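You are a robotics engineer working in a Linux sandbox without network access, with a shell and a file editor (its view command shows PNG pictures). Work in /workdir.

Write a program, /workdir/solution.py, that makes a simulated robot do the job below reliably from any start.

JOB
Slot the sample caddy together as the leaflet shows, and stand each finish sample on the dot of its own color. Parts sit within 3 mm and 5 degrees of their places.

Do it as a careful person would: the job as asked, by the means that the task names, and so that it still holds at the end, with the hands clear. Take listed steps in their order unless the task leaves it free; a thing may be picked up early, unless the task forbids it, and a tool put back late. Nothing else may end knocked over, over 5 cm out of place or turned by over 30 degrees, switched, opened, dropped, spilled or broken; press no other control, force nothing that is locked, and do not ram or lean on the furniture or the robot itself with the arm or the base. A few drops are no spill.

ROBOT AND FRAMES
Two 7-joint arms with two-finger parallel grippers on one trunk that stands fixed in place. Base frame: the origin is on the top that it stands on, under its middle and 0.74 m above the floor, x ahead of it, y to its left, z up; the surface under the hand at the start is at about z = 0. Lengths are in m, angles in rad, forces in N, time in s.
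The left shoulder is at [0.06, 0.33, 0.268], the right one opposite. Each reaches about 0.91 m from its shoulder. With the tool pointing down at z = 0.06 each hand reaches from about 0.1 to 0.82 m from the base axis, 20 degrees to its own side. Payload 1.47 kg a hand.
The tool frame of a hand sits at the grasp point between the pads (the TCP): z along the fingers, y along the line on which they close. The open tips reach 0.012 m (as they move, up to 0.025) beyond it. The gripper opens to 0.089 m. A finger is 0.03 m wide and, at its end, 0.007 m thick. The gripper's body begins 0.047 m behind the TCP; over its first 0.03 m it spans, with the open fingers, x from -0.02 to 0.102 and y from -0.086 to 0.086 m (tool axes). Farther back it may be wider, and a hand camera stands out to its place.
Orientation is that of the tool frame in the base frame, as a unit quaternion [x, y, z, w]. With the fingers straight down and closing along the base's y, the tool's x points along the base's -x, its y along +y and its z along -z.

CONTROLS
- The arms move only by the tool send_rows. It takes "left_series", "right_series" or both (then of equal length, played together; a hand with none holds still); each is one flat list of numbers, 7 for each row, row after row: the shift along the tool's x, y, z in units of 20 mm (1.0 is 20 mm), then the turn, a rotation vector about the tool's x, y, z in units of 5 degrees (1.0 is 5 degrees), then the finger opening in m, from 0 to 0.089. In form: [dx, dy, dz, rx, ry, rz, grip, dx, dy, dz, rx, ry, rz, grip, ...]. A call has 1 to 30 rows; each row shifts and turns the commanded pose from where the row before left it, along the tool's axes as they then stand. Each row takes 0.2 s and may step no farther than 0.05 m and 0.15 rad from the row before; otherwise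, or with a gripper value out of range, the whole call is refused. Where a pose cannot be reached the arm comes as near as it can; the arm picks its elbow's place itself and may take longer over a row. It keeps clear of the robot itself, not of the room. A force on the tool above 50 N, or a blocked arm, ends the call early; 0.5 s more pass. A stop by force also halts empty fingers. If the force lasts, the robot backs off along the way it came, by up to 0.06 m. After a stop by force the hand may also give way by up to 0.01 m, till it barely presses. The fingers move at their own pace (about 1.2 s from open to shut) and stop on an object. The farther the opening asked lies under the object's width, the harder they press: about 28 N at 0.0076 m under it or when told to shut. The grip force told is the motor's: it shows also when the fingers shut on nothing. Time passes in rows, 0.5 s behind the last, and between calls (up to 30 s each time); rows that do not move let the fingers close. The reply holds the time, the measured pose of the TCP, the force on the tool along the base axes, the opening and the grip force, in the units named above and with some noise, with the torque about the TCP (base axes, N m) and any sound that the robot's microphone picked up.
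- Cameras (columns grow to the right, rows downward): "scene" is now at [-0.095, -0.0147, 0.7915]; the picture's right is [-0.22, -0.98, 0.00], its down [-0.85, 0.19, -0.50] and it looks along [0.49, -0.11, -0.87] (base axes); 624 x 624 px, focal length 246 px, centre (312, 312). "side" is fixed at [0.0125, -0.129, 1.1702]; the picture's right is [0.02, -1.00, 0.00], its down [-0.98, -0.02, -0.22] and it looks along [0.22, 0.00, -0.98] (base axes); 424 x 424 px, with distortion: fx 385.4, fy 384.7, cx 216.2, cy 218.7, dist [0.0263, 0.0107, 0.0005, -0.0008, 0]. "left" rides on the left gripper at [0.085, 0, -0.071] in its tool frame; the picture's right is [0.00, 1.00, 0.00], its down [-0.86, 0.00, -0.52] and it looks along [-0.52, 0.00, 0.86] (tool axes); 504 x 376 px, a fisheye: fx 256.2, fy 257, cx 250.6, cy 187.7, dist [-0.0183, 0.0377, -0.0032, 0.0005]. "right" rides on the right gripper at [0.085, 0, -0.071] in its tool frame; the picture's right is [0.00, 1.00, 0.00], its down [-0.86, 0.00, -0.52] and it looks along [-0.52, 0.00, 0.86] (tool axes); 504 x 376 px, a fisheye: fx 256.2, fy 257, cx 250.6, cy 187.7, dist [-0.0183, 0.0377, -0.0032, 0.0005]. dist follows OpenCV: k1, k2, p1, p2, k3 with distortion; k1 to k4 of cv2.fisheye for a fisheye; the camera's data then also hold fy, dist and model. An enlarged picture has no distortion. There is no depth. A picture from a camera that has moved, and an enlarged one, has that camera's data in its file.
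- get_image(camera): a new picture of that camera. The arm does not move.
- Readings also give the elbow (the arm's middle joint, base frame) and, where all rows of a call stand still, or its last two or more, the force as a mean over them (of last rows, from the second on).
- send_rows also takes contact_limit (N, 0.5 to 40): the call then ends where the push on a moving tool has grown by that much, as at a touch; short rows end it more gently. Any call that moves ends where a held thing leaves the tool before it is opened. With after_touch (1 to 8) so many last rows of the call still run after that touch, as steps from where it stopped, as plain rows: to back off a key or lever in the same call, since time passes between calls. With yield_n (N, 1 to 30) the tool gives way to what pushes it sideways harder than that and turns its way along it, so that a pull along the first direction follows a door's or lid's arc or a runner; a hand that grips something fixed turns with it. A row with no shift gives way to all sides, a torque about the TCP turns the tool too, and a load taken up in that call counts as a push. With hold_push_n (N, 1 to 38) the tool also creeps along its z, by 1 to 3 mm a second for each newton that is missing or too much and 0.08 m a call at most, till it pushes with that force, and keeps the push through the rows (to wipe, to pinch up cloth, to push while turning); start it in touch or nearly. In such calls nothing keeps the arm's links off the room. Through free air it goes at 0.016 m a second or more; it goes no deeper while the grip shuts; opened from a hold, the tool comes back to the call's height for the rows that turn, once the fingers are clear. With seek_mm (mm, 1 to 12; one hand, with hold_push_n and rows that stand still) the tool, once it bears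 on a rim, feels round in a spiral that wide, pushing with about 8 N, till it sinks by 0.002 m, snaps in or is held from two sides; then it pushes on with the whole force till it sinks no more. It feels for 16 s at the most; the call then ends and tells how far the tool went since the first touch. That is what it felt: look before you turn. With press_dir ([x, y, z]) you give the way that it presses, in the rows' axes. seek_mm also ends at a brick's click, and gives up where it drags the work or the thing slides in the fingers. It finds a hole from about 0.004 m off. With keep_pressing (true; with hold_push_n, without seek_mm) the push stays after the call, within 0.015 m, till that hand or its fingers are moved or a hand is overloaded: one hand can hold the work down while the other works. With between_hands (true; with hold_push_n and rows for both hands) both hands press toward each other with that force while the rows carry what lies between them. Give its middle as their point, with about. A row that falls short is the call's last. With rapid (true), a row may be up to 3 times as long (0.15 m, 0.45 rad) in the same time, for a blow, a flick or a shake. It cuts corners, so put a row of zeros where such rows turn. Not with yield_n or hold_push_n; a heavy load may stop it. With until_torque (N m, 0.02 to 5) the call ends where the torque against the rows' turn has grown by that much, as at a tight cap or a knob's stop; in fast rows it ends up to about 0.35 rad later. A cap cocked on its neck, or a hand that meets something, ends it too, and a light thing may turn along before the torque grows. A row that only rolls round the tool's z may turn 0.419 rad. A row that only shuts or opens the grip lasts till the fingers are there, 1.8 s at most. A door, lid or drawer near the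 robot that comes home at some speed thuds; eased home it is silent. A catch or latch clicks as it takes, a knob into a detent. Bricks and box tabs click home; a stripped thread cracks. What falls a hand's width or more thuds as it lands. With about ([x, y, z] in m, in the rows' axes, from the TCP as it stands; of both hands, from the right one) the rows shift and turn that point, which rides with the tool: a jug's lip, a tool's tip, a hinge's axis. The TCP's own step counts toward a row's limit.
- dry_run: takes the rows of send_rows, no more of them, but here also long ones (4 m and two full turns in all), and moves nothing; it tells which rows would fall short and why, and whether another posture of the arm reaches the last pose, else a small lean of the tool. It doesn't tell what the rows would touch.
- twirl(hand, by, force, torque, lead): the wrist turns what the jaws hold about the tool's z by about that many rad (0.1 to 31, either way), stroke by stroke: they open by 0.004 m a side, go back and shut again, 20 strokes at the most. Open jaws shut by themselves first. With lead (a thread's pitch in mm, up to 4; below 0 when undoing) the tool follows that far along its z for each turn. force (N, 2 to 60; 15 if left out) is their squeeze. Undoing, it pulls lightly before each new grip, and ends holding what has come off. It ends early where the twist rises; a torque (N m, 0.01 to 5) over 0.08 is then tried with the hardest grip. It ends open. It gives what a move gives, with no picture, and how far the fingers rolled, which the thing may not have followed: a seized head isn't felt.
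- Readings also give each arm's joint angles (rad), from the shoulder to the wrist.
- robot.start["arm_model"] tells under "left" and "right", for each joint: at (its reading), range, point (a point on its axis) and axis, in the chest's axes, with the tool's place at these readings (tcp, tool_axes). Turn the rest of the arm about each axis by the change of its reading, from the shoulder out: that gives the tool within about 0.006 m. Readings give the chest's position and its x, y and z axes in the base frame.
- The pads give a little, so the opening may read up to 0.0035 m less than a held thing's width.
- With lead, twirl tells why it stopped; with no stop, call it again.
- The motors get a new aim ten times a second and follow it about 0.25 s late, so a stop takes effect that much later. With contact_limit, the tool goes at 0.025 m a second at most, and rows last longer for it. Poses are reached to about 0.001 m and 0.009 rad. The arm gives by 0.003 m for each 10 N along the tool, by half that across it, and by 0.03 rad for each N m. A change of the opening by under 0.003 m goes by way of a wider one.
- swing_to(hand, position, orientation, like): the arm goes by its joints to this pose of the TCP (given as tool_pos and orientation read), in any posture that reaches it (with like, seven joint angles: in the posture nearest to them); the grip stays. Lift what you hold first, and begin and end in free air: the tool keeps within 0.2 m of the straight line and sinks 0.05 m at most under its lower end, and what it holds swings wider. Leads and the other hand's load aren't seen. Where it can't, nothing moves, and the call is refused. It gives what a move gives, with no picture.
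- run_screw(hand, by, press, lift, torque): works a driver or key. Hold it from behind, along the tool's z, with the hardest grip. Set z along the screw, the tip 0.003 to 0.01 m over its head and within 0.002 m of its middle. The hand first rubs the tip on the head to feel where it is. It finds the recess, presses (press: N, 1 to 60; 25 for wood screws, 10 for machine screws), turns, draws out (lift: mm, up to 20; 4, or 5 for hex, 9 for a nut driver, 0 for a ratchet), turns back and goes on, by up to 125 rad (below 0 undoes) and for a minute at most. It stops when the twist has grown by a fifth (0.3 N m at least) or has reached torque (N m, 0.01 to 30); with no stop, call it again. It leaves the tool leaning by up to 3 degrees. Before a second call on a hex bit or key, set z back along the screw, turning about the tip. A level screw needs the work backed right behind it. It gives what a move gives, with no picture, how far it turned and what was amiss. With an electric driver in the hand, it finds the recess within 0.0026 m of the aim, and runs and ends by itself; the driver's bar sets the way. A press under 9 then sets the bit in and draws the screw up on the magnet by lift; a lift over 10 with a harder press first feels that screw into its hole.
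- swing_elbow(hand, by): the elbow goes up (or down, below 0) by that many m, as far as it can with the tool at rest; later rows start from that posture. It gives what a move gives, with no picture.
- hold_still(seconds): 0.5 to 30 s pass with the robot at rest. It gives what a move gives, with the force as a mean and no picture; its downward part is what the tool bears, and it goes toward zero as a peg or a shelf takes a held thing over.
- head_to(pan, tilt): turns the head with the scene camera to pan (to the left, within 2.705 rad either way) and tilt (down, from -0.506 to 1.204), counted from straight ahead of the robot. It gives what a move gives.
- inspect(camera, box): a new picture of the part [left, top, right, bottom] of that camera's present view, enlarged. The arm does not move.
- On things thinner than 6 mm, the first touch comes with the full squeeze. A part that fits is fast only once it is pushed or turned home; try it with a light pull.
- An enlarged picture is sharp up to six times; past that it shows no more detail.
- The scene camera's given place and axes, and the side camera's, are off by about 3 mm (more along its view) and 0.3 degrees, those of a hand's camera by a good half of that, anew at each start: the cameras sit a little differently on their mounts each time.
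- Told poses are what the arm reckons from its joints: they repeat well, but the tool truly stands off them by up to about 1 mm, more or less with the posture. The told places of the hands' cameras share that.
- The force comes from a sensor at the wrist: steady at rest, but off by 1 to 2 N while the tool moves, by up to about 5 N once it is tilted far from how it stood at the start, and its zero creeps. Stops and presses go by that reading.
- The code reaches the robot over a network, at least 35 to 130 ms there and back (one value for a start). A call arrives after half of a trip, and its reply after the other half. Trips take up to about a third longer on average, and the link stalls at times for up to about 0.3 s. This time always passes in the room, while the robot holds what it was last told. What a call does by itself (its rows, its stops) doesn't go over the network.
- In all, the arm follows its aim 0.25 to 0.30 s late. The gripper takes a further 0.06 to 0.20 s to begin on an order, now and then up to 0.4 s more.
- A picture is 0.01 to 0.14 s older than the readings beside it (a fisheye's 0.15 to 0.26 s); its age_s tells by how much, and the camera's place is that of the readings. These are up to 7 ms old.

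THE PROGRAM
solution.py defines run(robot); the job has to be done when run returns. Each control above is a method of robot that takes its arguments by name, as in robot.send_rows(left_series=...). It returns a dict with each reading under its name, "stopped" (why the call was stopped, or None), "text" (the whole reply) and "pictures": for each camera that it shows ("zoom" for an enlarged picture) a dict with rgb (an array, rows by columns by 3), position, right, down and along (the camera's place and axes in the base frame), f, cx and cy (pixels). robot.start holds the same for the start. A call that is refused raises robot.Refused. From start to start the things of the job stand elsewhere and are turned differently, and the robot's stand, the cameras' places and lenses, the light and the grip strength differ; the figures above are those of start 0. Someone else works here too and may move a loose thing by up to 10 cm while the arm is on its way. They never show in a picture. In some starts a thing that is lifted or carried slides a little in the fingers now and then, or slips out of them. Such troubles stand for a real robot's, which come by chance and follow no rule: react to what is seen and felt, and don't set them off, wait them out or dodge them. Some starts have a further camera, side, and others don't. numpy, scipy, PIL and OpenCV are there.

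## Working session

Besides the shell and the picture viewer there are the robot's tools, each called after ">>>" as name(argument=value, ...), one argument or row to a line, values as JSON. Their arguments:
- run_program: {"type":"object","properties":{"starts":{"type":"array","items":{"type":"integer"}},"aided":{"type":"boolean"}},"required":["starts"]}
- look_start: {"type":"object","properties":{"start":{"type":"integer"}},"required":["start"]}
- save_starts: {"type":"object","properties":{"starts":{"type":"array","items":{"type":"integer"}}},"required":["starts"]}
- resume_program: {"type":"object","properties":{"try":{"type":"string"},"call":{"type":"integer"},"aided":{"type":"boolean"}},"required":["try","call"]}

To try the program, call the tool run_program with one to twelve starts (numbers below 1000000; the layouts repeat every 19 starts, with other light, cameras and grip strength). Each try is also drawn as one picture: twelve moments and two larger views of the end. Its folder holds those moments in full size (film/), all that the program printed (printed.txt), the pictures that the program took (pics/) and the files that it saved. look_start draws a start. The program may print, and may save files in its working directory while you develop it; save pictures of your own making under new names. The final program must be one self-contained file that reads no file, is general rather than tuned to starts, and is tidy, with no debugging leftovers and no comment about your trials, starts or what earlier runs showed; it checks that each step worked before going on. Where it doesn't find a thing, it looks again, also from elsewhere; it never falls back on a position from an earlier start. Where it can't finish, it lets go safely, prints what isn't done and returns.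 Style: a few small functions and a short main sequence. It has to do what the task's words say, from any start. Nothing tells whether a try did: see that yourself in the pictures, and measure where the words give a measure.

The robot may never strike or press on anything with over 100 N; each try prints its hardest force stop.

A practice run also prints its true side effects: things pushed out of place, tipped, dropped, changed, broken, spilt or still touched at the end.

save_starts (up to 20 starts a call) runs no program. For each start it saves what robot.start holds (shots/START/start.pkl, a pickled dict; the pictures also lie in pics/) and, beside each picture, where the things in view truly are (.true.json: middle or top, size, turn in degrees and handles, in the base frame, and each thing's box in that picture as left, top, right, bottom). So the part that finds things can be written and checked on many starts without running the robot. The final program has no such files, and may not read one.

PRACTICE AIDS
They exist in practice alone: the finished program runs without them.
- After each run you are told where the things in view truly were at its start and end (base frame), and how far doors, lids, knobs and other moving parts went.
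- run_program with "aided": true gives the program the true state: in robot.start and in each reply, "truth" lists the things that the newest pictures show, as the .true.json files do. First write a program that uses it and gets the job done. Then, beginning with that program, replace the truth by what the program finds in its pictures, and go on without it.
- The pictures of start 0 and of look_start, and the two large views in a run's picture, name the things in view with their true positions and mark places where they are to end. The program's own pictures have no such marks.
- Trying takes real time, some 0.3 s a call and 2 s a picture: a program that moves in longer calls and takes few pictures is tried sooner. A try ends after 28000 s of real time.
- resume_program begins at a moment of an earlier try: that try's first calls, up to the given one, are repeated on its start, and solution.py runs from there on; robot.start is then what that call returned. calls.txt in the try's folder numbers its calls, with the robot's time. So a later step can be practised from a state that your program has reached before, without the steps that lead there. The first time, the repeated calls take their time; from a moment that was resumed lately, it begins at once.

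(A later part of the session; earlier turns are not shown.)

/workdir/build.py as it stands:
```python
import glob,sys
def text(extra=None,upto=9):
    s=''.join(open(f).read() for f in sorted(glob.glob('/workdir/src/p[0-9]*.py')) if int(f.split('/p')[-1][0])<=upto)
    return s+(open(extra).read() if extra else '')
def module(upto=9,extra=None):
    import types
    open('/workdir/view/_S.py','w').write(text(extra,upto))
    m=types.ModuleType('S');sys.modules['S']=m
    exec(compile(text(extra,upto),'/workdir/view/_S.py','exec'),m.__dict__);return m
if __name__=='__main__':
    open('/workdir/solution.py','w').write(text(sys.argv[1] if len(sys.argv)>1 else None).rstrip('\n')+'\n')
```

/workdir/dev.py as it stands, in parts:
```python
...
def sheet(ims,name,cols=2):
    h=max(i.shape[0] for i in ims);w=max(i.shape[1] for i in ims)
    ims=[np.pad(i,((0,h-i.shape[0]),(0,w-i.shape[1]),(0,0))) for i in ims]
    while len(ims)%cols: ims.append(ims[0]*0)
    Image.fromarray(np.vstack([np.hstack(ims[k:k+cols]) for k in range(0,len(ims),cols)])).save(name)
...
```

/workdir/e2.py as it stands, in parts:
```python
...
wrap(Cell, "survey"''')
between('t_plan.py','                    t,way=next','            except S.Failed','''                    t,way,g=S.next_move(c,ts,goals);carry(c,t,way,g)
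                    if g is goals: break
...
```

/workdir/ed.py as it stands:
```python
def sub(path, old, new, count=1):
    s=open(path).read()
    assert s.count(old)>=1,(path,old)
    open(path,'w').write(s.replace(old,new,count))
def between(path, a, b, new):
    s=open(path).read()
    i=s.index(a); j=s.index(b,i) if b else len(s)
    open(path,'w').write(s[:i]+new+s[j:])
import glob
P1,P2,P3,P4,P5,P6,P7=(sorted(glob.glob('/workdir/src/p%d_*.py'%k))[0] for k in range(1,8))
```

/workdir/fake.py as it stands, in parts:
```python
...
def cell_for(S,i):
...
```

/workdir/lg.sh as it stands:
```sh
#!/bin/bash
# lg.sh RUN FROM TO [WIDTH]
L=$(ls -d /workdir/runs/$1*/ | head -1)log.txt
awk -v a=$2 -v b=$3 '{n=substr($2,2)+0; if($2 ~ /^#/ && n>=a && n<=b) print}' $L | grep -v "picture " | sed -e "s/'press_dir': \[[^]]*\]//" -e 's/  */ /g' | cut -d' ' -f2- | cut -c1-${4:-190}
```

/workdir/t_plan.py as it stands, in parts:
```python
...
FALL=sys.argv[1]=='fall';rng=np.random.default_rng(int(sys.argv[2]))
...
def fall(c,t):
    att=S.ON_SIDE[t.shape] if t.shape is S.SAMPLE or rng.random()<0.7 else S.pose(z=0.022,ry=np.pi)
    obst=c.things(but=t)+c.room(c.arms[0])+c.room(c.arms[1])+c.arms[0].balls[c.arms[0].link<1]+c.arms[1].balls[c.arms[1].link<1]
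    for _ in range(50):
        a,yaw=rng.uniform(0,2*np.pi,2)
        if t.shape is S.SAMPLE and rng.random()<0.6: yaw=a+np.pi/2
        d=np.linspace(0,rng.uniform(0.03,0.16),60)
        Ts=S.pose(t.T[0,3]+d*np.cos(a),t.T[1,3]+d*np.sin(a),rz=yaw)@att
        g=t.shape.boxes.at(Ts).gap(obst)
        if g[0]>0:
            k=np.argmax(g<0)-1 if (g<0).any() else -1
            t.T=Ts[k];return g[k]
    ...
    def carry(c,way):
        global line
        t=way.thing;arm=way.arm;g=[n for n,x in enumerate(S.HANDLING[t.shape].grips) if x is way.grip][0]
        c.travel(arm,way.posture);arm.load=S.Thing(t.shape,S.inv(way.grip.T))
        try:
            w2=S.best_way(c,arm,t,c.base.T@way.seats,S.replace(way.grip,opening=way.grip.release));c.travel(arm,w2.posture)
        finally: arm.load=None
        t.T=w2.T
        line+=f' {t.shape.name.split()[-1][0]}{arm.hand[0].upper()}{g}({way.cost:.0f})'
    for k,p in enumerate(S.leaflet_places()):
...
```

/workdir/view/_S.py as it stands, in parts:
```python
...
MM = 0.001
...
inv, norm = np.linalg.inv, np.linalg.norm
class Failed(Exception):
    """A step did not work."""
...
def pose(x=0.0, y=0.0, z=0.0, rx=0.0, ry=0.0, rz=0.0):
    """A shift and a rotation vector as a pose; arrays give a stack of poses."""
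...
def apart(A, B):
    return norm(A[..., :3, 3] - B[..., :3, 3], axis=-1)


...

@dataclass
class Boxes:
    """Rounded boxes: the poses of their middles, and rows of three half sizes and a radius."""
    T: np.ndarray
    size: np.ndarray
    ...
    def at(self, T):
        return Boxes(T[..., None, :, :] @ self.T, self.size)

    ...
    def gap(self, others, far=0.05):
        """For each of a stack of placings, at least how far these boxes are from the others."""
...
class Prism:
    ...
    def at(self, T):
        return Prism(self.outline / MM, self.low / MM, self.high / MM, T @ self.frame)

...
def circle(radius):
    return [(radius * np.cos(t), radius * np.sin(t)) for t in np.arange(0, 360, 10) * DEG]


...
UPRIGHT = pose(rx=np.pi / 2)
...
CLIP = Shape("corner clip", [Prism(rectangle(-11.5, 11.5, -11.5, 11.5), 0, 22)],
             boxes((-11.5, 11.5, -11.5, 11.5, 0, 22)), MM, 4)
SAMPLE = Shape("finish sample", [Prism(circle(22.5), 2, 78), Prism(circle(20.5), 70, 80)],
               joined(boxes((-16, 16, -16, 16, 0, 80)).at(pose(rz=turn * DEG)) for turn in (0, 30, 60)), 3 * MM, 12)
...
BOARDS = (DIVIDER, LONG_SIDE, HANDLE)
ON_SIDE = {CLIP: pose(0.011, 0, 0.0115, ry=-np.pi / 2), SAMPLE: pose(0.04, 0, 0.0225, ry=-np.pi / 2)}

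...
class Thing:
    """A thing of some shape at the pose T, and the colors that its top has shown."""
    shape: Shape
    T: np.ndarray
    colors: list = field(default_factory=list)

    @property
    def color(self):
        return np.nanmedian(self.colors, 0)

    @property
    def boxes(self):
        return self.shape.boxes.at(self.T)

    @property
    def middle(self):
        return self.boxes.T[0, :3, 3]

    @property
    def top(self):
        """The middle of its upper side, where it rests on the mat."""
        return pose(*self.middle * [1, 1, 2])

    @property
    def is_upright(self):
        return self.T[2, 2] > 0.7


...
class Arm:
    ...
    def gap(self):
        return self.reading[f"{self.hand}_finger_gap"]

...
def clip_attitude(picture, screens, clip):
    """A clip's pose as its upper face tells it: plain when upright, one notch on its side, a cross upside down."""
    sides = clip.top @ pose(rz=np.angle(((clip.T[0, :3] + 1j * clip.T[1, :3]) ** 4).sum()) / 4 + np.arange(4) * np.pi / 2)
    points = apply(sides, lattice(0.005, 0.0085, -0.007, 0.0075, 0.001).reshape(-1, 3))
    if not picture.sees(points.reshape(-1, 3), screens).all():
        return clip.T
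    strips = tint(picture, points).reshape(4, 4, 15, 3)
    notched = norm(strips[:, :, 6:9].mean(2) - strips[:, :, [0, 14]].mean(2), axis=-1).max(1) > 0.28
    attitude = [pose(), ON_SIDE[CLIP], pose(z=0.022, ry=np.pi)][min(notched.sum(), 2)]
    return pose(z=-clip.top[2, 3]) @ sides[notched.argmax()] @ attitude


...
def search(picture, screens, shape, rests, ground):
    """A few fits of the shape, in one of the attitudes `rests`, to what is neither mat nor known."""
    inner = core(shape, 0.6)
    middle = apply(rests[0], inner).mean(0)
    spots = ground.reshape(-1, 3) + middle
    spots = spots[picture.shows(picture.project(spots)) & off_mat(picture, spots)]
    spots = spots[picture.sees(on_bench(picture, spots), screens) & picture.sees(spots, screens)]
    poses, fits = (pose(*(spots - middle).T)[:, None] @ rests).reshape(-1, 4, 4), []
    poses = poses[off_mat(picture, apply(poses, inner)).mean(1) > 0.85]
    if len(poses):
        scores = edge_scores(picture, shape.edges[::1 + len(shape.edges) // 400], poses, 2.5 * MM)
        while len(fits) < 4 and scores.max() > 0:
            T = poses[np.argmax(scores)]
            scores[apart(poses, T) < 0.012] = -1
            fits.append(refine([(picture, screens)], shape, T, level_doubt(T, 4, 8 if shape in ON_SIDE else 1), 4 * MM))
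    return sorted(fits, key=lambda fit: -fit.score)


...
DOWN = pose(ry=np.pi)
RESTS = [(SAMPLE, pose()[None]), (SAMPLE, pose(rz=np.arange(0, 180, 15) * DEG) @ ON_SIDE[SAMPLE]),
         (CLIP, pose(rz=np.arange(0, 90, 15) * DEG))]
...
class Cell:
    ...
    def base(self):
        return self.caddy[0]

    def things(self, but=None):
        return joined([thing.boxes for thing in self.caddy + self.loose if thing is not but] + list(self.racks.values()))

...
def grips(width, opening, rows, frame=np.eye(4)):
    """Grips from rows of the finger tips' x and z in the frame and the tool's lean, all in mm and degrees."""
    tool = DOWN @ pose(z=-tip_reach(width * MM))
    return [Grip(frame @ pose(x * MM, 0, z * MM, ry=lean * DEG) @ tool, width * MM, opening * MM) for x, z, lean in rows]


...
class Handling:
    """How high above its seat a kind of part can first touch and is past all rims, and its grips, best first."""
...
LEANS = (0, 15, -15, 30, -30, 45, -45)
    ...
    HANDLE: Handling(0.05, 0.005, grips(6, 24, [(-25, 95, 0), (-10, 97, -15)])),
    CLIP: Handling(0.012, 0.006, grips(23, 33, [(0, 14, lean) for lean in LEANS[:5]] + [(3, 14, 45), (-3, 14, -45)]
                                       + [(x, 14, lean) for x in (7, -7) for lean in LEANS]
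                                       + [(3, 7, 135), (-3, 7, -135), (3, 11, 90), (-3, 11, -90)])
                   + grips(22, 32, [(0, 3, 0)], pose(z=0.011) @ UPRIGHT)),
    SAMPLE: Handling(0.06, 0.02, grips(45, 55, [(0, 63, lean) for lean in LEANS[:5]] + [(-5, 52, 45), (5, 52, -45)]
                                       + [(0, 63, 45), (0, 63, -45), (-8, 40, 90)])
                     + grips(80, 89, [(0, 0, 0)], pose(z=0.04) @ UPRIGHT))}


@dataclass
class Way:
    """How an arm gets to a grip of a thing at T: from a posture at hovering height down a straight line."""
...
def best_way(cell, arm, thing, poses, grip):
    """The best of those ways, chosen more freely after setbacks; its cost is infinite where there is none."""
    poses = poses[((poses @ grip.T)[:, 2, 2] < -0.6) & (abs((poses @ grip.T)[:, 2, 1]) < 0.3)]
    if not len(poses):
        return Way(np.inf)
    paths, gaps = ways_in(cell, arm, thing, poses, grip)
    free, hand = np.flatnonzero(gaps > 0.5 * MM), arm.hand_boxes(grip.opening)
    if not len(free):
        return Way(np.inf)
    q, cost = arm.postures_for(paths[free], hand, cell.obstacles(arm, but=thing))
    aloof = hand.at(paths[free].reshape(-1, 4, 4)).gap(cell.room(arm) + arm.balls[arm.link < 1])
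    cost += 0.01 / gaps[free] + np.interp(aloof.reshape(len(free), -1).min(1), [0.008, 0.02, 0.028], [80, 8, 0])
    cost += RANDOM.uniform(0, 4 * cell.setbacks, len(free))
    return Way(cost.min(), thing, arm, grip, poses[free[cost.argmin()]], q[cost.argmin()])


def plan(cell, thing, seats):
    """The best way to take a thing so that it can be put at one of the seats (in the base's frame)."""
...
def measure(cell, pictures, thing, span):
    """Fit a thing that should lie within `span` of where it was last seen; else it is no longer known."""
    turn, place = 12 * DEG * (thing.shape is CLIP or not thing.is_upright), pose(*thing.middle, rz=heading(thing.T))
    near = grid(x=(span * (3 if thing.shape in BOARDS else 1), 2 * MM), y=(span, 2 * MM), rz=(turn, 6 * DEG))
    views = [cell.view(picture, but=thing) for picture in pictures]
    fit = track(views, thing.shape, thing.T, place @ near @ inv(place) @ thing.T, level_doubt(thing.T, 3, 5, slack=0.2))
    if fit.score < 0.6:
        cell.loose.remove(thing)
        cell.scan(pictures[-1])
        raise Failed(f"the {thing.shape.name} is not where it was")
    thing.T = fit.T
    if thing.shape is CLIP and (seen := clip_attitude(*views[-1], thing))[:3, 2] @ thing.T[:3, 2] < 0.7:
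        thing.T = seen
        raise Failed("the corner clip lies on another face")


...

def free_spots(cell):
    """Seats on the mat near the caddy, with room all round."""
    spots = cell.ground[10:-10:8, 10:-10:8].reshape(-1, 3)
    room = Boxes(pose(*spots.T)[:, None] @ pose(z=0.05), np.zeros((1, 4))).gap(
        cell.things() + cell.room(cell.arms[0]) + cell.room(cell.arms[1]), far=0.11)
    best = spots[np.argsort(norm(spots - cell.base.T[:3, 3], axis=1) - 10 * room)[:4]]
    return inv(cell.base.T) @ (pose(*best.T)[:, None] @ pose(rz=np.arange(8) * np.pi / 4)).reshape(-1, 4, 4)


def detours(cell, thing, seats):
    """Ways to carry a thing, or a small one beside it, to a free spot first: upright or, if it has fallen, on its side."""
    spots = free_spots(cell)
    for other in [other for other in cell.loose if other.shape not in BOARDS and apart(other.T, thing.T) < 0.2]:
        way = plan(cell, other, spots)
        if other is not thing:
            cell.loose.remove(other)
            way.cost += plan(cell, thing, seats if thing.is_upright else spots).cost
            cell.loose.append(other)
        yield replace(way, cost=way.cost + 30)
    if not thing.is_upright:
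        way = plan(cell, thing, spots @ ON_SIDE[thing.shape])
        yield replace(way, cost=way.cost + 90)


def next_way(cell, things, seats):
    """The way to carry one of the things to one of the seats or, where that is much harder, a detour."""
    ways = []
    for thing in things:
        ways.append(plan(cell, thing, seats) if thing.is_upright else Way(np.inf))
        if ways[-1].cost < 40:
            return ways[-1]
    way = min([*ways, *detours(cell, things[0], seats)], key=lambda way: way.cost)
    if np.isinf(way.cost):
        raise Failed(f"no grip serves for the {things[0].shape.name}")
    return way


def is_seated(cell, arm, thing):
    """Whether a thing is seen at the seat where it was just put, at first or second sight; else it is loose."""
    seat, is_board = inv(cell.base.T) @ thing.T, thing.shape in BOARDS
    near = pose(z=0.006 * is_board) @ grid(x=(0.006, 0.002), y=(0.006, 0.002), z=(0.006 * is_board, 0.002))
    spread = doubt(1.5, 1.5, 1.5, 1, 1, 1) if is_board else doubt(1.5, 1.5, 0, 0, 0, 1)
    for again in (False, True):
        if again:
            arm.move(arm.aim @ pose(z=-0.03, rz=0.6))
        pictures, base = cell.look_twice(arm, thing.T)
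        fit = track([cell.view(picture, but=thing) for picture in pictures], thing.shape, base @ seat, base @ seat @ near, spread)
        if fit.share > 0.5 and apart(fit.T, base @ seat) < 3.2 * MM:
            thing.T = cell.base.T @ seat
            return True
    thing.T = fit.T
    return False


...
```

```bash
cd /workdir && ls runs | tail -15 && grep -h "refused" runs/02*/log.txt | cut -c1-400 | head -20; grep -l refused runs/*/log.txt; ./lg.sh 021_start83 300 345 230
```

```text
019_start70
019_start71
020_start69
021_start72
021_start73
021_start74
021_start75
021_start76
021_start77
021_start78
021_start79
021_start80
021_start81
021_start82
021_start83
33 #247 take FAILED swing_to was refused: it found no way there; nothing moved
58 #317 put FAILED swing_to was refused: it found no way there; nothing moved
58 #317 put FAILED swing_to was refused: it found no way there; nothing moved
58 #318 put FAILED swing_to was refused: it found no way there; nothing moved
runs/019_start64/log.txt
runs/021_start82/log.txt
runs/021_start83/log.txt
#300 refine track caddy [352.33 112.73 20.42 0.04 -0.25 -6.21] share 0.77 shown 0.41 close 0.68 moved [-0.05 0.27 0.42 0.06 -0.24 -0.08]
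#300 locate caddy [352.34 112.73 20.42 0.04 -0.24 -6.2 ] share 0.77 shown 0.41 close 0.68 moved [-0.04 0.28 0.42 0.06 -0.24 -0.07]
#300 refine look_twice caddy [352.33 112.73 20.42 0.04 -0.25 -6.21] share 0.88 shown 0.48 close 0.73 moved [-0. -0. 0. -0. 0. 0.]
#300 refine track corner clip [308.3 213.12 76.98 -0.37 0.8 173.77] share 0.66 shown 0.66 close 0.57 moved [ 0. 0.78 0.69 -0.41 0. 0.12]
#300 locate corner clip [308.3 213.09 76.99 -0.38 0.72 173.72] share 0.67 shown 0.66 close 0.57 moved [ 0. 0.81 8.7 -0.46 0. 0.07]
#300 refine measure_held corner clip [308.17 213.3 76.34 -0.4 0.73 173.9 ] share 0.53 shown 0.72 close 0.47 moved [ 0.16 0.61 0.05 -0.46 0.02 0.25]
#300 line_up tool off home [ -4.64 0.4 -17.67 -0.32 0.1 0. ] lag [-0.05 0.06 0.05 -0.14 0.23 -0.14]
#301 send_rows left 484.2 [314.1 214.7 95.8] F [-0.4, -0.1, 1.9] gap 0.0228 26.0 {'contact_limit': 8} stopped in row 2 (left hand): touch 
#301 lower True off [-0. 0.42 -0.83]
#302 send_rows left 485.8 [314.1 214.7 95.8] F [0.1, -0.1, 0.4] gap 0.03 0.0 
#303 send_rows left 487.2 [314.1 213.9 198.1] F [0.0, 0.1, 0.5] gap 0.03 0.1 
#303 put done
#306 refine track caddy [352.36 112.4 20.45 -0.07 -0.13 -6.15] share 0.87 shown 0.57 close 0.72 moved [ 0.06 -0.32 0.45 -0.06 -0.13 0.06]
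#306 locate caddy [352.36 112.4 20.45 -0.07 -0.13 -6.15] share 0.87 shown 0.57 close 0.72 moved [ 0.07 -0.32 0.45 -0.06 -0.13 0.06]
#306 refine look_twice caddy [352.36 112.4 20.45 -0.07 -0.13 -6.15] share 0.86 shown 0.60 close 0.70 moved [-0. -0. 0. -0. 0. -0.]
#306 refine track corner clip [308.24 214.43 58.21 -0.19 0.11 174.56] share 0.74 shown 0.89 close 0.61 moved [-0.28 -0.67 -0. -0. 0. 0.71]
#306 locate corner clip [308.24 214.43 58.21 -0.19 0.11 174.55] share 0.74 shown 0.89 close 0.61 moved [-0.28 -0.67 -0. -0. 0. 0.71]
#306 is_seated True
#306 ===== 10 corner clip
#306 plan corner clip at [55.61 73.16 -0. 8.68] arm left grip [24.68 0. 31.68 0. 45. 0. ] q [ 0.48 -0.07 0.03 2.28 0.45 1.6 -2.63] cost 64 
#307 swing_to left 495.8 [313.8 121.2 259.5] F [-0.1, 0.2, 0.6] gap 0.03 0.0 
#308 swing_to left 498.1 [247.6 102.1 201.7] F [0.8, 0.6, 1.1] gap 0.03 0.0 
#309 send_rows left 499.5 [247.7 102.2 201.6] F [0.8, 0.6, 1.2] gap 0.0332 0.0 
#311 refine track corner clip [55.36 73.36 -0.06 -0.01 -0.02 11.09] share 0.94 shown 0.99 close 0.80 moved [-0.21 0.24 -0.06 -0.01 -0.02 2.41]
#312 send_rows left 509.0 [123.9 85. 76.6] F [0.8, 0.5, 1.0] gap 0.0332 0.0 {'contact_limit': 6} 
#314 refine track corner clip [55.11 73.39 -0.33 -0.02 -0.08 10.84] share 0.95 shown 1.00 close 0.78 moved [-0.25 0.08 -0.27 -0.02 -0.07 -0.25]
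#315 send_rows left 513.5 [79.6 78.1 31.3] F [1.0, 0.4, 1.3] gap 0.0332 0.0 {'contact_limit': 6} 
#316 send_rows left 514.9 [79.5 78.1 31.2] F [1.1, 0.8, 1.5] gap 0.0228 25.8 
#317 send_rows left 517.4 [247.7 103.4 201. ] F [1.1, 0.3, 0.9] gap 0.0228 26.0 
#317 put FAILED swing_to was refused: it found no way there; nothing moved
#317 put FAILED swing_to was refused: it found no way there; nothing moved
#318 swing_to left 522.1 [302. 19.8 333.6] F [0.2, -0.2, -0.3] gap 0.0228 25.6 
#318 put FAILED swing_to was refused: it found no way there; nothing moved
#319 swing_to left 526.0 [248.1 102.7 201.7] F [1.0, 0.2, 1.0] gap 0.0228 25.9 
#320 send_rows left 531.3 [170.7 94.5 123.4] F [0.6, 0.8, 0.5] gap 0.0 20.3 {'contact_limit': 6} stopped in row 5 (left hand): the held thing left the tool; the commanded pose is now the measured one heard: thud
#321 send_rows left 535.8 [170.8 94.4 27.9] F [1.0, 0.8, 1.5] gap 0.0 20.5 {'contact_limit': 6} 
#322 send_rows left 537.5 [170.7 94.5 28.2] F [0.8, 1.8, 2.9] gap 0.0296 0.1 
#323 send_rows left 539.9 [338.4 126.6 198.7] F [0.7, 0.5, 0.9] gap 0.03 0.1 
#323 put_back done
#323 plan corner clip at [55.11 73.39 -0.33 10.84] arm left grip [24.68 0. 31.68 0. 45. 0. ] q [ 0.47 -0.1 0.01 2.31 0.45 1.59 -2.62] cost 76 
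#324 swing_to left 545.2 [246. 110.1 201.9] F [1.1, 0.4, 1.0] gap 0.03 0.1 
#325 send_rows left 546.5 [246. 110.3 201.6] F [0.8, 0.4, 0.9] gap 0.0328 0.0 
#327 refine track corner clip [54.5 72.69 -0.33 -0.01 -0.08 9.18] share 0.00 shown 0.99 close 0.01 moved [-0.72 -0.57 0.01 0. -0. -1.65]
#327 locate corner clip [ 46.22 66.65 -0.35 0. -0.09 -13.48] share 0.17 shown 0.99 close 0.09 moved [-10. -4.94 -0. -0. -0.01 -24.31]
#327 search corner clip [250.04 113.05 -0. 0. -0. 11.24] share 0.89 shown 0.99
#327 take FAILED the corner clip is not where it was
#327 plan corner clip at [250.04 113.05 -0. 11.24] arm right grip [13.47 0. 38.15 0. 15. 0. ] q [ 1.71 -0.11 -0.32 2.25 -0.35 0.92 1.39] cost 25 
#328 swing_to left 550.5 [540.5 96. 393.1] F [-0.2, 0.4, 0.3] gap 0.0328 0.1 
#329 swing_to left 552.0 [540.5 96. 393.1] F [-0.4, 0.4, 0.4] gap 0.0328 0.0 
#330 swing_to left 554.0 [606.2 140.4 780.8] F [-0.5, 0.2, -0.9] gap 0.0328 0.0 
#331 swing_to right 557.2 [192.7 102. 208.8] F [-0.1, 0.3, 0.0] gap 0.0888 0.1 
#332 send_rows right 559.6 [192. 101.6 207.9] F [-0.2, -0.1, -0.3] gap 0.0328 0.1 
#334 refine track corner clip [ 251.01 112.71 -0.04 0. 0. -169.09] share 0.89 shown 0.99 close 0.75 moved [-0.88 0.53 -0.04 -0. 0. -0.33]
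#334 search finish sample [-49.36 333.07 -0. 0. 0. 0.02] share 0.54 shown 0.39
#334 search corner clip [-67.36 332.06 0. 0. -0. 54.74] share 0.57 shown 0.65
#335 send_rows right 567.2 [225.8 107.8 82.9] F [0.2, -0.1, -0.2] gap 0.0328 0.1 {'contact_limit': 6} 
#337 refine track corner clip [ 250.82 112.66 -0.34 0.05 -0.04 -169.7 ] share 0.87 shown 1.00 close 0.65 moved [ 0.2 0.01 -0.31 0.03 0.03 -0.61]
#337 locate corner clip [ 250.82 112.66 -0.34 0.05 -0.04 -169.7 ] share 0.87 shown 1.00 close 0.65 moved [ 0.2 0.01 -0.31 0.03 0.03 -0.61]
#338 send_rows right 571.2 [238.4 110.1 37.8] F [-0.1, -0.3, -0.1] gap 0.0328 0.0 {'contact_limit': 6} 
#339 send_rows right 572.6 [238.3 109.9 37.8] F [0.0, -0.1, 0.2] gap 0.0228 25.8 
#340 send_rows right 574.6 [193. 101.4 208.6] F [-0.2, 0.2, 0.2] gap 0.0228 25.9 
#341 swing_to right 576.4 [296.8 90.8 226. ] F [0.4, -0.1, -0.2] gap 0.0228 26.0 
#342 swing_to right 578.9 [285.9 10.4 208.6] F [0.1, 0.1, 0.0] gap 0.0228 25.7 
#345 refine track caddy [352.1 111.93 19.45 0.09 0.47 -6.07] share 0.83 shown 0.77 close 0.69 moved [-0.21 -0.5 -0.55 0.06 0.47 0.09]
#345 locate caddy [352.09 111.93 19.46 0.09 0.47 -6.06] share 0.83 shown 0.77 close 0.69 moved [-0.21 -0.5 -0.54 0.07 0.47 0.09]
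#345 refine look_twice caddy [352.1 111.93 19.45 0.09 0.47 -6.07] share 0.78 shown 0.63 close 0.69 moved [-0. -0. 0. 0. -0. -0.]
#345 refine track corner clip [287.98 21.92 170.22 0.14 -0.43 -96.38] share 0.63 shown 0.64 close 0.53 moved [ 0. -0.24 -0.56 0.08 0. 0.01]
#345 locate corner clip [287.95 21.93 170.09 0.14 -0.42 -96.39] share 0.64 shown 0.65 close 0.54 moved [ 0. -0.27 7.31 0.08 0. -0. ]
#345 refine measure_held corner clip [287.99 21.77 170.78 0.15 -0.43 -96.37] share 0.51 shown 0.85 close 0.43 moved [ 0.15 -0.21 -0.01 0.09 0.01 0.02]
#345 line_up tool off home [ 29.9 -2.09 -108.52 -0.84 -0.11 0.11] lag [ 0.33 -0.15 -0.28 -0.28 -0.05 0.19]
```

```bash
cd /workdir && cat > t_map.py <<'EOF'
import build,fake,sys
from dev import *
S=build.module()
ims=[]
for i in map(int,sys.argv[1:]):
    c=fake.cell_for(S,i)
    c.loose=[t for t in c.loose if t.shape not in S.BOARDS]
    spots=c.ground[::2,::2].reshape(-1,3)
    ob=c.things()+c.room(c.arms[0])+c.room(c.arms[1])
    room=S.Boxes(S.pose(*spots.T)[:,None]@S.pose(z=0.02),np.zeros((1,4))).gap(ob,far=0.2)
    im=np.zeros((400,600,3),np.uint8)
    px=lambda p:(int(300-p[1]*380),int(300-p[0]*380))
    for s,r in zip(spots,room):
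        v=int(max(r,0)/0.2*255);cv2.circle(im,px(s),3,(v,v,255 if r>0.11 else v) if r>0 else (200,0,0),-1)
    for y in (0.33,-0.33): cv2.circle(im,px((0.06,y)),5,(0,255,0),-1);cv2.circle(im,px((0.06,y)),int(0.6*380),(0,255,0),1)
    ims.append(im)
sheet(ims,'view/map.png',3)
EOF
python3 t_map.py 0 1 2 3 4 5 6 7 8
```

```text
(no output)
```

View /workdir/view/map.png

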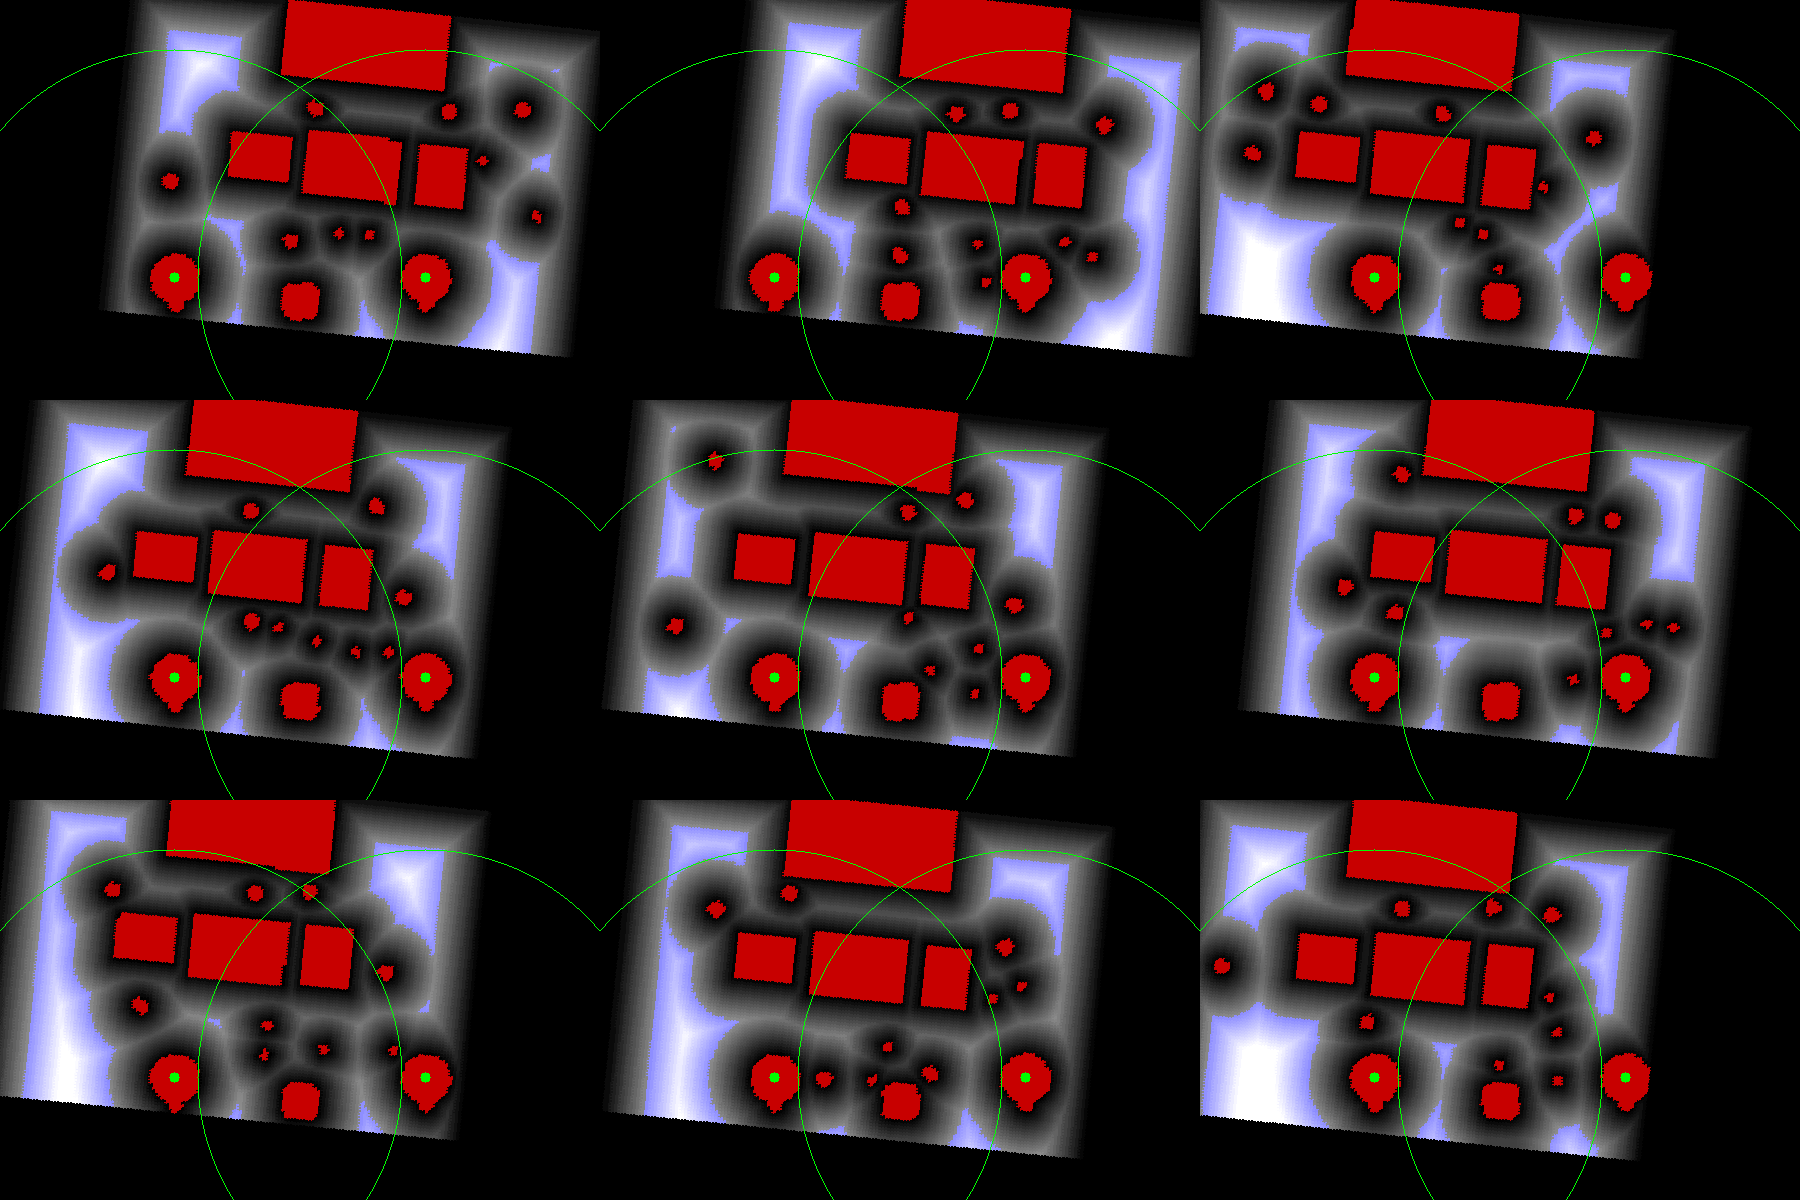

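```bash
cd /workdir && cp -r src view/src_021b && python3 - <<'EOF'
from ed import *
sub(P1,"ON_SIDE = {CLIP: pose(0.011, 0, 0.0115, ry=-np.pi / 2), SAMPLE: pose(0.04, 0, 0.0225, ry=-np.pi / 2)}",
"""ATTITUDES = {CLIP: [pose(), pose(0.011, 0, 0.0115, ry=-np.pi / 2), pose(z=0.022, ry=np.pi)],
             SAMPLE: [pose(), pose(0.04, 0, 0.0225, ry=-np.pi / 2)]}""")
sub(P1,"""    @property
    def is_upright(self):
        return self.T[2, 2] > 0.7
""","""    @property
    def tipped(self):
        \"\"\"By how many quarter turns it has fallen over.\"\"\"
        return round(1 - self.T[2, 2])
""")
sub(P4,"attitude = [pose(), ON_SIDE[CLIP], pose(z=0.022, ry=np.pi)][min(notched.sum(), 2)]\n    return pose(z=-clip.top[2, 3]) @ sides[notched.argmax()] @ attitude",
 "return pose(z=-clip.top[2, 3]) @ sides[notched.argmax()] @ ATTITUDES[CLIP][min(notched.sum(), 2)]")
sub(P4,"8 if shape in ON_SIDE else 1","8 if shape in ATTITUDES else 1")
sub(P5,"@ ON_SIDE[SAMPLE]","@ ATTITUDES[SAMPLE][1]")
sub(P6,"(thing.shape is CLIP or not thing.is_upright)","(thing.shape is CLIP or thing.tipped)")
between(P6,"    CLIP: Handling(","\n\n@dataclass\nclass Way",'''    CLIP: Handling(0.012, 0.006, grips(23, 33, [(0, 14, lean) for lean in LEANS[:5]]
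                                       + [(x, 14, lean) for x in (7, -7) for lean in LEANS]
                                       + [(0, 15.5, 55), (-4, 11.5, -35), (4, 10.5, 145), (0, 6.5, -125)]
                                       + [(2, 11, 90), (-2, 11, -90), (0, 8, 180)])
                   + grips(22, 32, [(0, 2, 0)], pose(z=0.011) @ UPRIGHT)),
    SAMPLE: Handling(0.06, 0.02, grips(45, 55, [(0, 63, lean) for lean in LEANS[:5]] + [(-8, 48, 55), (5, 48, -35)]
                                       + [(0, 63, 45), (0, 63, -45), (-8, 40, 90)])
                     + grips(80, 89, [(0, 0, 0)], pose(z=0.04) @ UPRIGHT))}
''')
sub(P6,"[:, 2, 2] < -0.6)","[:, 2, 2] < -0.5)")
between(P7,"def free_spots","def is_seated",'''def free_spots(cell):
    """Seats on the mat in front of the robot, well apart, with room all round, and turned every way."""
    spots, best = cell.ground[15:-15:5, 15:-15:5].reshape(-1, 3), []
    spots = spots[spots[:, 0] > 0.1]
    around = cell.things() + cell.room(cell.arms[0]) + cell.room(cell.arms[1])
    worth = Boxes(pose(*spots.T)[:, None] @ pose(z=0.02), np.zeros((1, 4))).gap(around, far=0.14)
    worth -= 0.1 * norm(spots - cell.base.T[:3, 3], axis=1)
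    for _ in range(6):
        best.append(pose(*spots[worth.argmax()], rz=np.arange(8) * np.pi / 4))
        worth[norm(spots - spots[worth.argmax()], axis=1) < 0.15] = -1
    return inv(cell.base.T) @ np.vstack(best)


def detours(cell, thing, seats):
    """Ways to carry a thing to a free spot first, turning it up if it has fallen, or to clear away one beside it."""
    spots = free_spots(cell)
    for tipped, attitude in enumerate(ATTITUDES.get(thing.shape, [])[:thing.tipped + 1]):
        way = plan(cell, thing, spots @ attitude)
        yield replace(way, cost=way.cost + 30 + 90 * tipped)
    for other in [other for other in cell.loose if other.shape in ATTITUDES and 0 < apart(other.T, thing.T) < 0.2]:
        way = plan(cell, other, spots)
        cell.loose.remove(other)
        way.cost += plan(cell, thing, spots if thing.tipped else seats).cost + 30
        cell.loose.append(other)
        yield way


def next_way(cell, things, seats):
    """The way to carry one of the things to one of the seats or, where that is much harder, a detour."""
    ways = []
    for thing in things:
        ways.append(Way(np.inf) if thing.tipped else plan(cell, thing, seats))
        if ways[-1].cost < 40:
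            return ways[-1]
    way = min([*ways, *detours(cell, things[0], seats)], key=lambda way: way.cost)
    if np.isinf(way.cost):
        raise Failed(f"no grip serves for the {things[0].shape.name}")
    return way


''')
sub('t_plan.py',"att=S.ON_SIDE[t.shape] if t.shape is S.SAMPLE or rng.random()<0.7 else S.pose(z=0.022,ry=np.pi)","att=S.ATTITUDES[t.shape][1 if t.shape is S.SAMPLE or rng.random()<0.7 else 2]")
sub('t_plan.py',"        t.T=w2.T\n        line+=f' {t.shape.name.split()[-1][0]}{arm.hand[0].upper()}{g}({way.cost:.0f})'","        t.T=w2.T\n        line+=f' {t.shape.name.split()[-1][0]}{arm.hand[0].upper()}{g}({way.cost:.0f})'+(f'{(t.middle[:2]*1e3).round()}' if FALL and t.middle[2]<0.045 else '')")
EOF
grep -n "is_upright\|ON_SIDE" src/*.py; export OMP_NUM_THREADS=1; (timeout 560 python3 t_plan.py fall 1 0 1 2 > view/f0.txt 2>&1 &) ; timeout 560 python3 t_plan.py fall 1 3 4 5 > view/f1.txt 2>&1; sleep 5; cut -c1-260 view/f0.txt view/f1.txt
```

```text
0: 
   corner clip [ 253.22 -125.88] up 0 gap 0: [corner clip [ 0.26 -0.12] no grip serves for the corner clip]
   corner clip [ 149.27 -581.45] up 0 gap 50: cR23(152)[ 307. -617.]> cR10(54)[187. 179.]> cR0(9)
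   corner clip [ 251.77 -166.57] up 0 gap 0: [corner clip [ 0.25 -0.18] no grip serves for the corner clip]
   corner clip [ 389.27 -564.37] up 0 gap 50: cR21(156)[ 232. -569.]> cR21(155)[591. 199.]> cR21(155)[ 154. -541.]> cR10(55)[ 311. -577.]> cR0(10)
   finish sample [357.68 389.83] up 0 gap 50: sL5(45)[ 135. -137.]> sL0(7)
   finish sample [ 507.36 -197.5 ] up 0 gap 8: sL9(137)[591. 199.]> sL5(44)[ 135. -137.]> sL0(8)
   finish sample [ 568.09 -600.75] up 0 gap 50: sR9(138)[ 311. -577.]> sR5(44)[283. 330.]> sL0(10)
   finish sample [183.99  64.15] up 0 gap 50: sR5(130)[283. 330.]> sL0(10)
   finish sample [ 432.19 -456.55] up 0 gap 1: sR5(45)[163. 141.]> sR0(8) 35s swings 68
ROUTE right load False [ 0.22 -0.43 -0.09  2.51 -0.04  1.06  1.83] [ 2.51 -0.09  0.43  2.22 -0.12  1.6  -0.25] clear [50. 50.] hand [50.  38.2] low [196.93 183.2 ] tools [ 397.01 -288.13  209.  ] [-213.72 -239.02  201.98] [-0.  0. -1.] [ 0.57  0.04 -0.82] line
1: 
   corner clip [ 112.51 -211.81] up 0 gap 36: [corner clip [ 0.1  -0.21] no grip serves for the corner clip]
   corner clip [ 158.36 -557.  ] up 0 gap 50: cR20(65)[266. 275.]> cR0(9)
   corner clip [ -76.67 -229.63] up -1 gap 50: [corner clip [-0.08 -0.23] the right arm finds no free way]
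   corner clip [ 211.06 -550.86] up 0 gap 50: cR20(65)[427. 279.]> cL0(11)
   finish sample [261.56  33.9 ] up 0 gap 9: sR5(45)[266. 275.]> sR0(7)
   finish sample [ 526.32 -186.55] up 0 gap 1: sR9(216)[192. 142.]> sR5(47)[596. 161.]> sL0(9)
   finish sample [ 449.13 -444.88] up 0 gap 0: sR9(138)[ 476. -611.]> sR5(44)[ 293. -632.]> sR0(7)
   finish sample [177.93 -94.15] up 0 gap 50: sR5(45)[266. 275.]> sR0(8)
   finish sample [ 510.06 -313.12] up 0 gap 0: sR9(163)[ 520. -575.]> sR4(43)[ 313. -634.]> sR0(8) 57s swings 60
3: 
   corner clip [244.48  42.08] up 0 gap 0: [corner clip [0.25 0.05] no grip serves for the corner clip]
   corner clip [  58.27 -106.45] up 0 gap 50: [corner clip [ 0.06 -0.12] no grip serves for the corner clip]
   corner clip [ 229.46 -214.78] up 0 gap 29: cL23(151)[665. 580.]> cL23(150)[591. 447.]> cL19(63)[484. 579.]> cL0(10)
   corner clip [ 181.27 -128.37] up 0 gap 50: cL23(150)[591. 447.]> cL23(150)[484. 579.]> cL19(63)[665. 580.]> cL0(9)
   finish sample [225.91 147.83] up 0 gap 0: sL9(138)[ 106. -145.]> sL9(137)[591. 447.]> sL5(44)[484. 579.]> sL0(7)
   finish sample [500.36 -26.5 ] up 0 gap 7: sL5(45)[484. 579.]> sL0(8)
   finish sample [ 336.09 -287.75] up 0 gap 50: sL6(46)[ 485. -366.]> sR0(8)
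   finish sample [362.99 546.15] up 0 gap 50: sL5(45)[ 308. -327.]> sR0(9)
   finish sample [ 404.47 -303.53] up 0 gap 50: sR4(48)[136. 133.]> sR0(8) 43s swings 62
4: 
   corner clip [ 44.51 -84.81] up 0 gap 22: cR16(80)[ 432. -335.]> cR0(9)
   corner clip [  61.36 -247.  ] up 0 gap 1: [corner clip [ 0.05 -0.25] no grip serves for the corner clip]
   corner clip [ 93.33 -28.63] up -1 gap 31: cR21(155)[ 432. -335.]> cR21(155)[209. 432.]> cR21(155)[162. -25.]> cR21(155)[ 432. -335.]> cR21(155)[162. -25.]> [LOOP]
   corner clip [ 194.06 -324.86] up 0 gap 27: sL0(64)[405. 573.]>other> cL16(57)[209. 432.]> cL1(15)
   finish sample [648.56 526.9 ] up 0 gap 50: sL5(44)[ 293. -320.]> sR0(9)
   finish sample [ 586.09 -241.1 ] up 0 gap 50: sR9(137)[ 452. -337.]> sR4(44)[209. 432.]> sL0(11)
   finish sample [386.22 695.24] up 0 gap 25: [finish sample [0.43 0.7 ] no grip serves for the finish sample]
   finish sample [256.93 494.85] up 0 gap 50: sL5(44)[ 293. -320.]> sR0(10)
   finish sample [506.99 -41.17] up 0 gap 1: sR9(162)[ 520. -263.]> sR4(46)[ 293. -320.]> sR0(9) 46s swings 67
ROUTE left load False [ 1.45  0.1  -1.2   1.    0.    0.9   0.68] [ 2.2   0.05  0.52  2.22 -0.37  1.79  2.82] clear [50. 50.] hand [50.   36.02] low [737.48 181.02] tools [605.5  140.79 780.4 ] [-122.02  146.06  200.62] [ 0.91 -0.2  -0.36] [ 0.82  0.   -0.57] 
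5: 
   corner clip [  27.65 -175.51] up -1 gap 50: cL21(156)[164. 506.]> cL16(60)[425. 500.]> cL0(9)
   corner clip [ 321.77 -524.64] up 0 gap 50: cL1(74)[ 119. -132.]>other> cR23(152)[ 508. -454.]> sR0(58)[ 618. -365.]>other> cR10(54)[ 309. -433.]> cR0(10)
   corner clip [ 181.61 -223.5 ] up 0 gap 50: cR10(53)[ 470. -430.]> cR0(9)
   corner clip [ 166.35 -112.74] up -1 gap 50: cR25(243)[148. 146.]> cR21(157)[ 309. -433.]> cR21(156)[ 470. -430.]> cR21(156)[ 309. -433.]> cR21(156)[ 470. -430.]> [LOOP]
   finish sample [264.34 447.59] up 0 gap 50: sR6(46)[ 309. -433.]> sR0(7)
   finish sample [530.62 312.42] up 0 gap 47: sL5(48)[403. 482.]> sL0(8)
   finish sample [ 715.56 -287.91] up 0 gap 0: [finish sample [ 0.69 -0.26] no grip serves for the finish sample]
   finish sample [169.29 183.67] up 0 gap 50: sR9(139)[ 516. -374.]> sR9(137)[148. 146.]> [finish sample [0.19 0.15] the left arm finds no free way]
   finish sample [ 498.79 -223.1 ] up 0 gap 0: sR9(141)[148. 146.]> sL6(47)[403. 482.]> sL0(8) 70s swings 77
```

```bash
cd /workdir && cat > t_dir.py <<'EOF'
import build,fake,sys
from dev import *
S=build.module();MM=S.MM
c=fake.cell_for(S,0);c.loose=[];c.racks={};c.walls=c.walls[:1].at(S.pose(1));c.base.T=S.pose(2,2)
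arm=c.arms[1];print(arm.limits)
for a in c.arms: a.reading[f'{a.hand}_joint angles']=list(np.r_[S.REST,0])
for lean,z in ((-35,11.5),(-25,11.5),(0,14),(35,14),(45,14),(55,15.5),(65,17)):
    g=S.grips(23,33,[(0,z,lean)])[0]
    print('lean',lean,' (hand displaced toward: 0=away from shoulder ... 180=toward it)')
    for r in (0.25,0.35,0.45,0.55,0.65,0.75):
        row=[]
        for d in range(0,360,30):
            T=S.pose(0.06+r,-0.33,rz=np.radians(d+(180 if lean<0 else 0)))
            row.append(S.best_way(c,arm,S.Thing(S.CLIP,T),T[None],g).cost)
        print('  ',r,' '.join(f'{v:4.0f}' for v in row))
EOF
OMP_NUM_THREADS=1 python3 t_dir.py
```

```text
[[-3.05 -2.02 -3.05 -0.05 -3.05 -1.66 -3.05]
 [ 3.05  2.06  3.05  3.16  3.05  3.11  3.05]]
lean -35  (hand displaced toward: 0=away from shoulder ... 180=toward it)
   0.25    6    6    6    6    7  inf  inf  inf    7    6    6    6
   0.35    6    6    6    6    6    8  inf  inf    6    6    6    6
   0.45  inf  inf    6    6    6    6    7    6    6    6    6  inf
   0.55  inf  inf  inf    6    6    6    7    6    6    6  inf  inf
   0.65  inf  inf  inf    6    6    6    7    6    6    6  inf  inf
   0.75  inf  inf  inf  inf    6    6    6    6    6  inf  inf  inf
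lean -25  (hand displaced toward: 0=away from shoulder ... 180=toward it)
   0.25    4    4    4    5    5  inf  inf  inf    7    5    4    4
   0.35    4    4    4    4    4    5    6  inf    4    4    4    4
   0.45    4    4    4    4    4    5    5    5    4    4    4    4
   0.55  inf  inf    4    4    4    5    5    4    4    4    4  inf
   0.65  inf  inf  inf    4    4    4    5    4    4    4  inf  inf
   0.75  inf  inf  inf  inf    4    4    5    4    4  inf  inf  inf
lean 0  (hand displaced toward: 0=away from shoulder ... 180=toward it)
   0.25    4    4    4    4    4    4    4    4    4    4    4    4
   0.35    4    3    3    3    3    3    3    3    3    3    3    3
   0.45    4    3    3    3    3    3    3    3    3    3    3    3
   0.55    4    3    3    3    3    3    3    3    3    3    3    3
   0.65    4    3    3    3    3    3    3    3    3    3    3    3
   0.75  inf  inf  inf  inf  inf  inf  inf  inf  inf  inf  inf  inf
lean 35  (hand displaced toward: 0=away from shoulder ... 180=toward it)
   0.25    5    5    5    4    5  inf  inf  inf  inf    4    5    5
   0.35    5    4    4    4    5    6  inf  inf    5    4    4    5
   0.45  inf  inf    4    4    4    5    6    5    4    4    4  inf
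   0.55  inf  inf  inf    4    4    5    4    5    4    4  inf  inf
   0.65  inf  inf  inf  inf    4    4    4    4    4  inf  inf  inf
   0.75  inf  inf  inf  inf    4    4    4    4    4  inf  inf  inf
lean 45  (hand displaced toward: 0=away from shoulder ... 180=toward it)
   0.25    6    6    6    6    6  inf  inf  inf    8    6    6    6
   0.35  inf  inf    6    6    6  inf  inf  inf    6    6    6  inf
   0.45  inf  inf  inf    5    6    6  inf    7    6    6  inf  inf
   0.55  inf  inf  inf    6    6    6    7    6    6    6  inf  inf
   0.65  inf  inf  inf  inf    5    6    6    6    6  inf  inf  inf
   0.75  inf  inf  inf  inf    5    6    5    6    6  inf  inf  inf
lean 55  (hand displaced toward: 0=away from shoulder ... 180=toward it)
   0.25  inf  inf    6    6    7  inf  inf  inf    7    6    6  inf
   0.35  inf  inf  inf    6    6  inf  inf  inf    6    6  inf  inf
   0.45  inf  inf  inf    6    6    7  inf    9    6    6  inf  inf
   0.55  inf  inf  inf  inf    6    6  inf    6    6  inf  inf  inf
   0.65  inf  inf  inf  inf    6    6    7    6    6  inf  inf  inf
   0.75  inf  inf  inf  inf    6    6    6    6    6  inf  inf  inf
lean 65  (hand displaced toward: 0=away from shoulder ... 180=toward it)
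   0.25  inf  inf  inf  inf  inf  inf  inf  inf  inf  inf  inf  inf
   0.35  inf  inf  inf  inf  inf  inf  inf  inf  inf  inf  inf  inf
   0.45  inf  inf  inf  inf  inf  inf  inf  inf  inf  inf  inf  inf
   0.55  inf  inf  inf  inf  inf  inf  inf  inf  inf  inf  inf  inf
   0.65  inf  inf  inf  inf  inf  inf  inf  inf  inf  inf  inf  inf
   0.75  inf  inf  inf  inf  inf  inf  inf  inf  inf  inf  inf  inf
```

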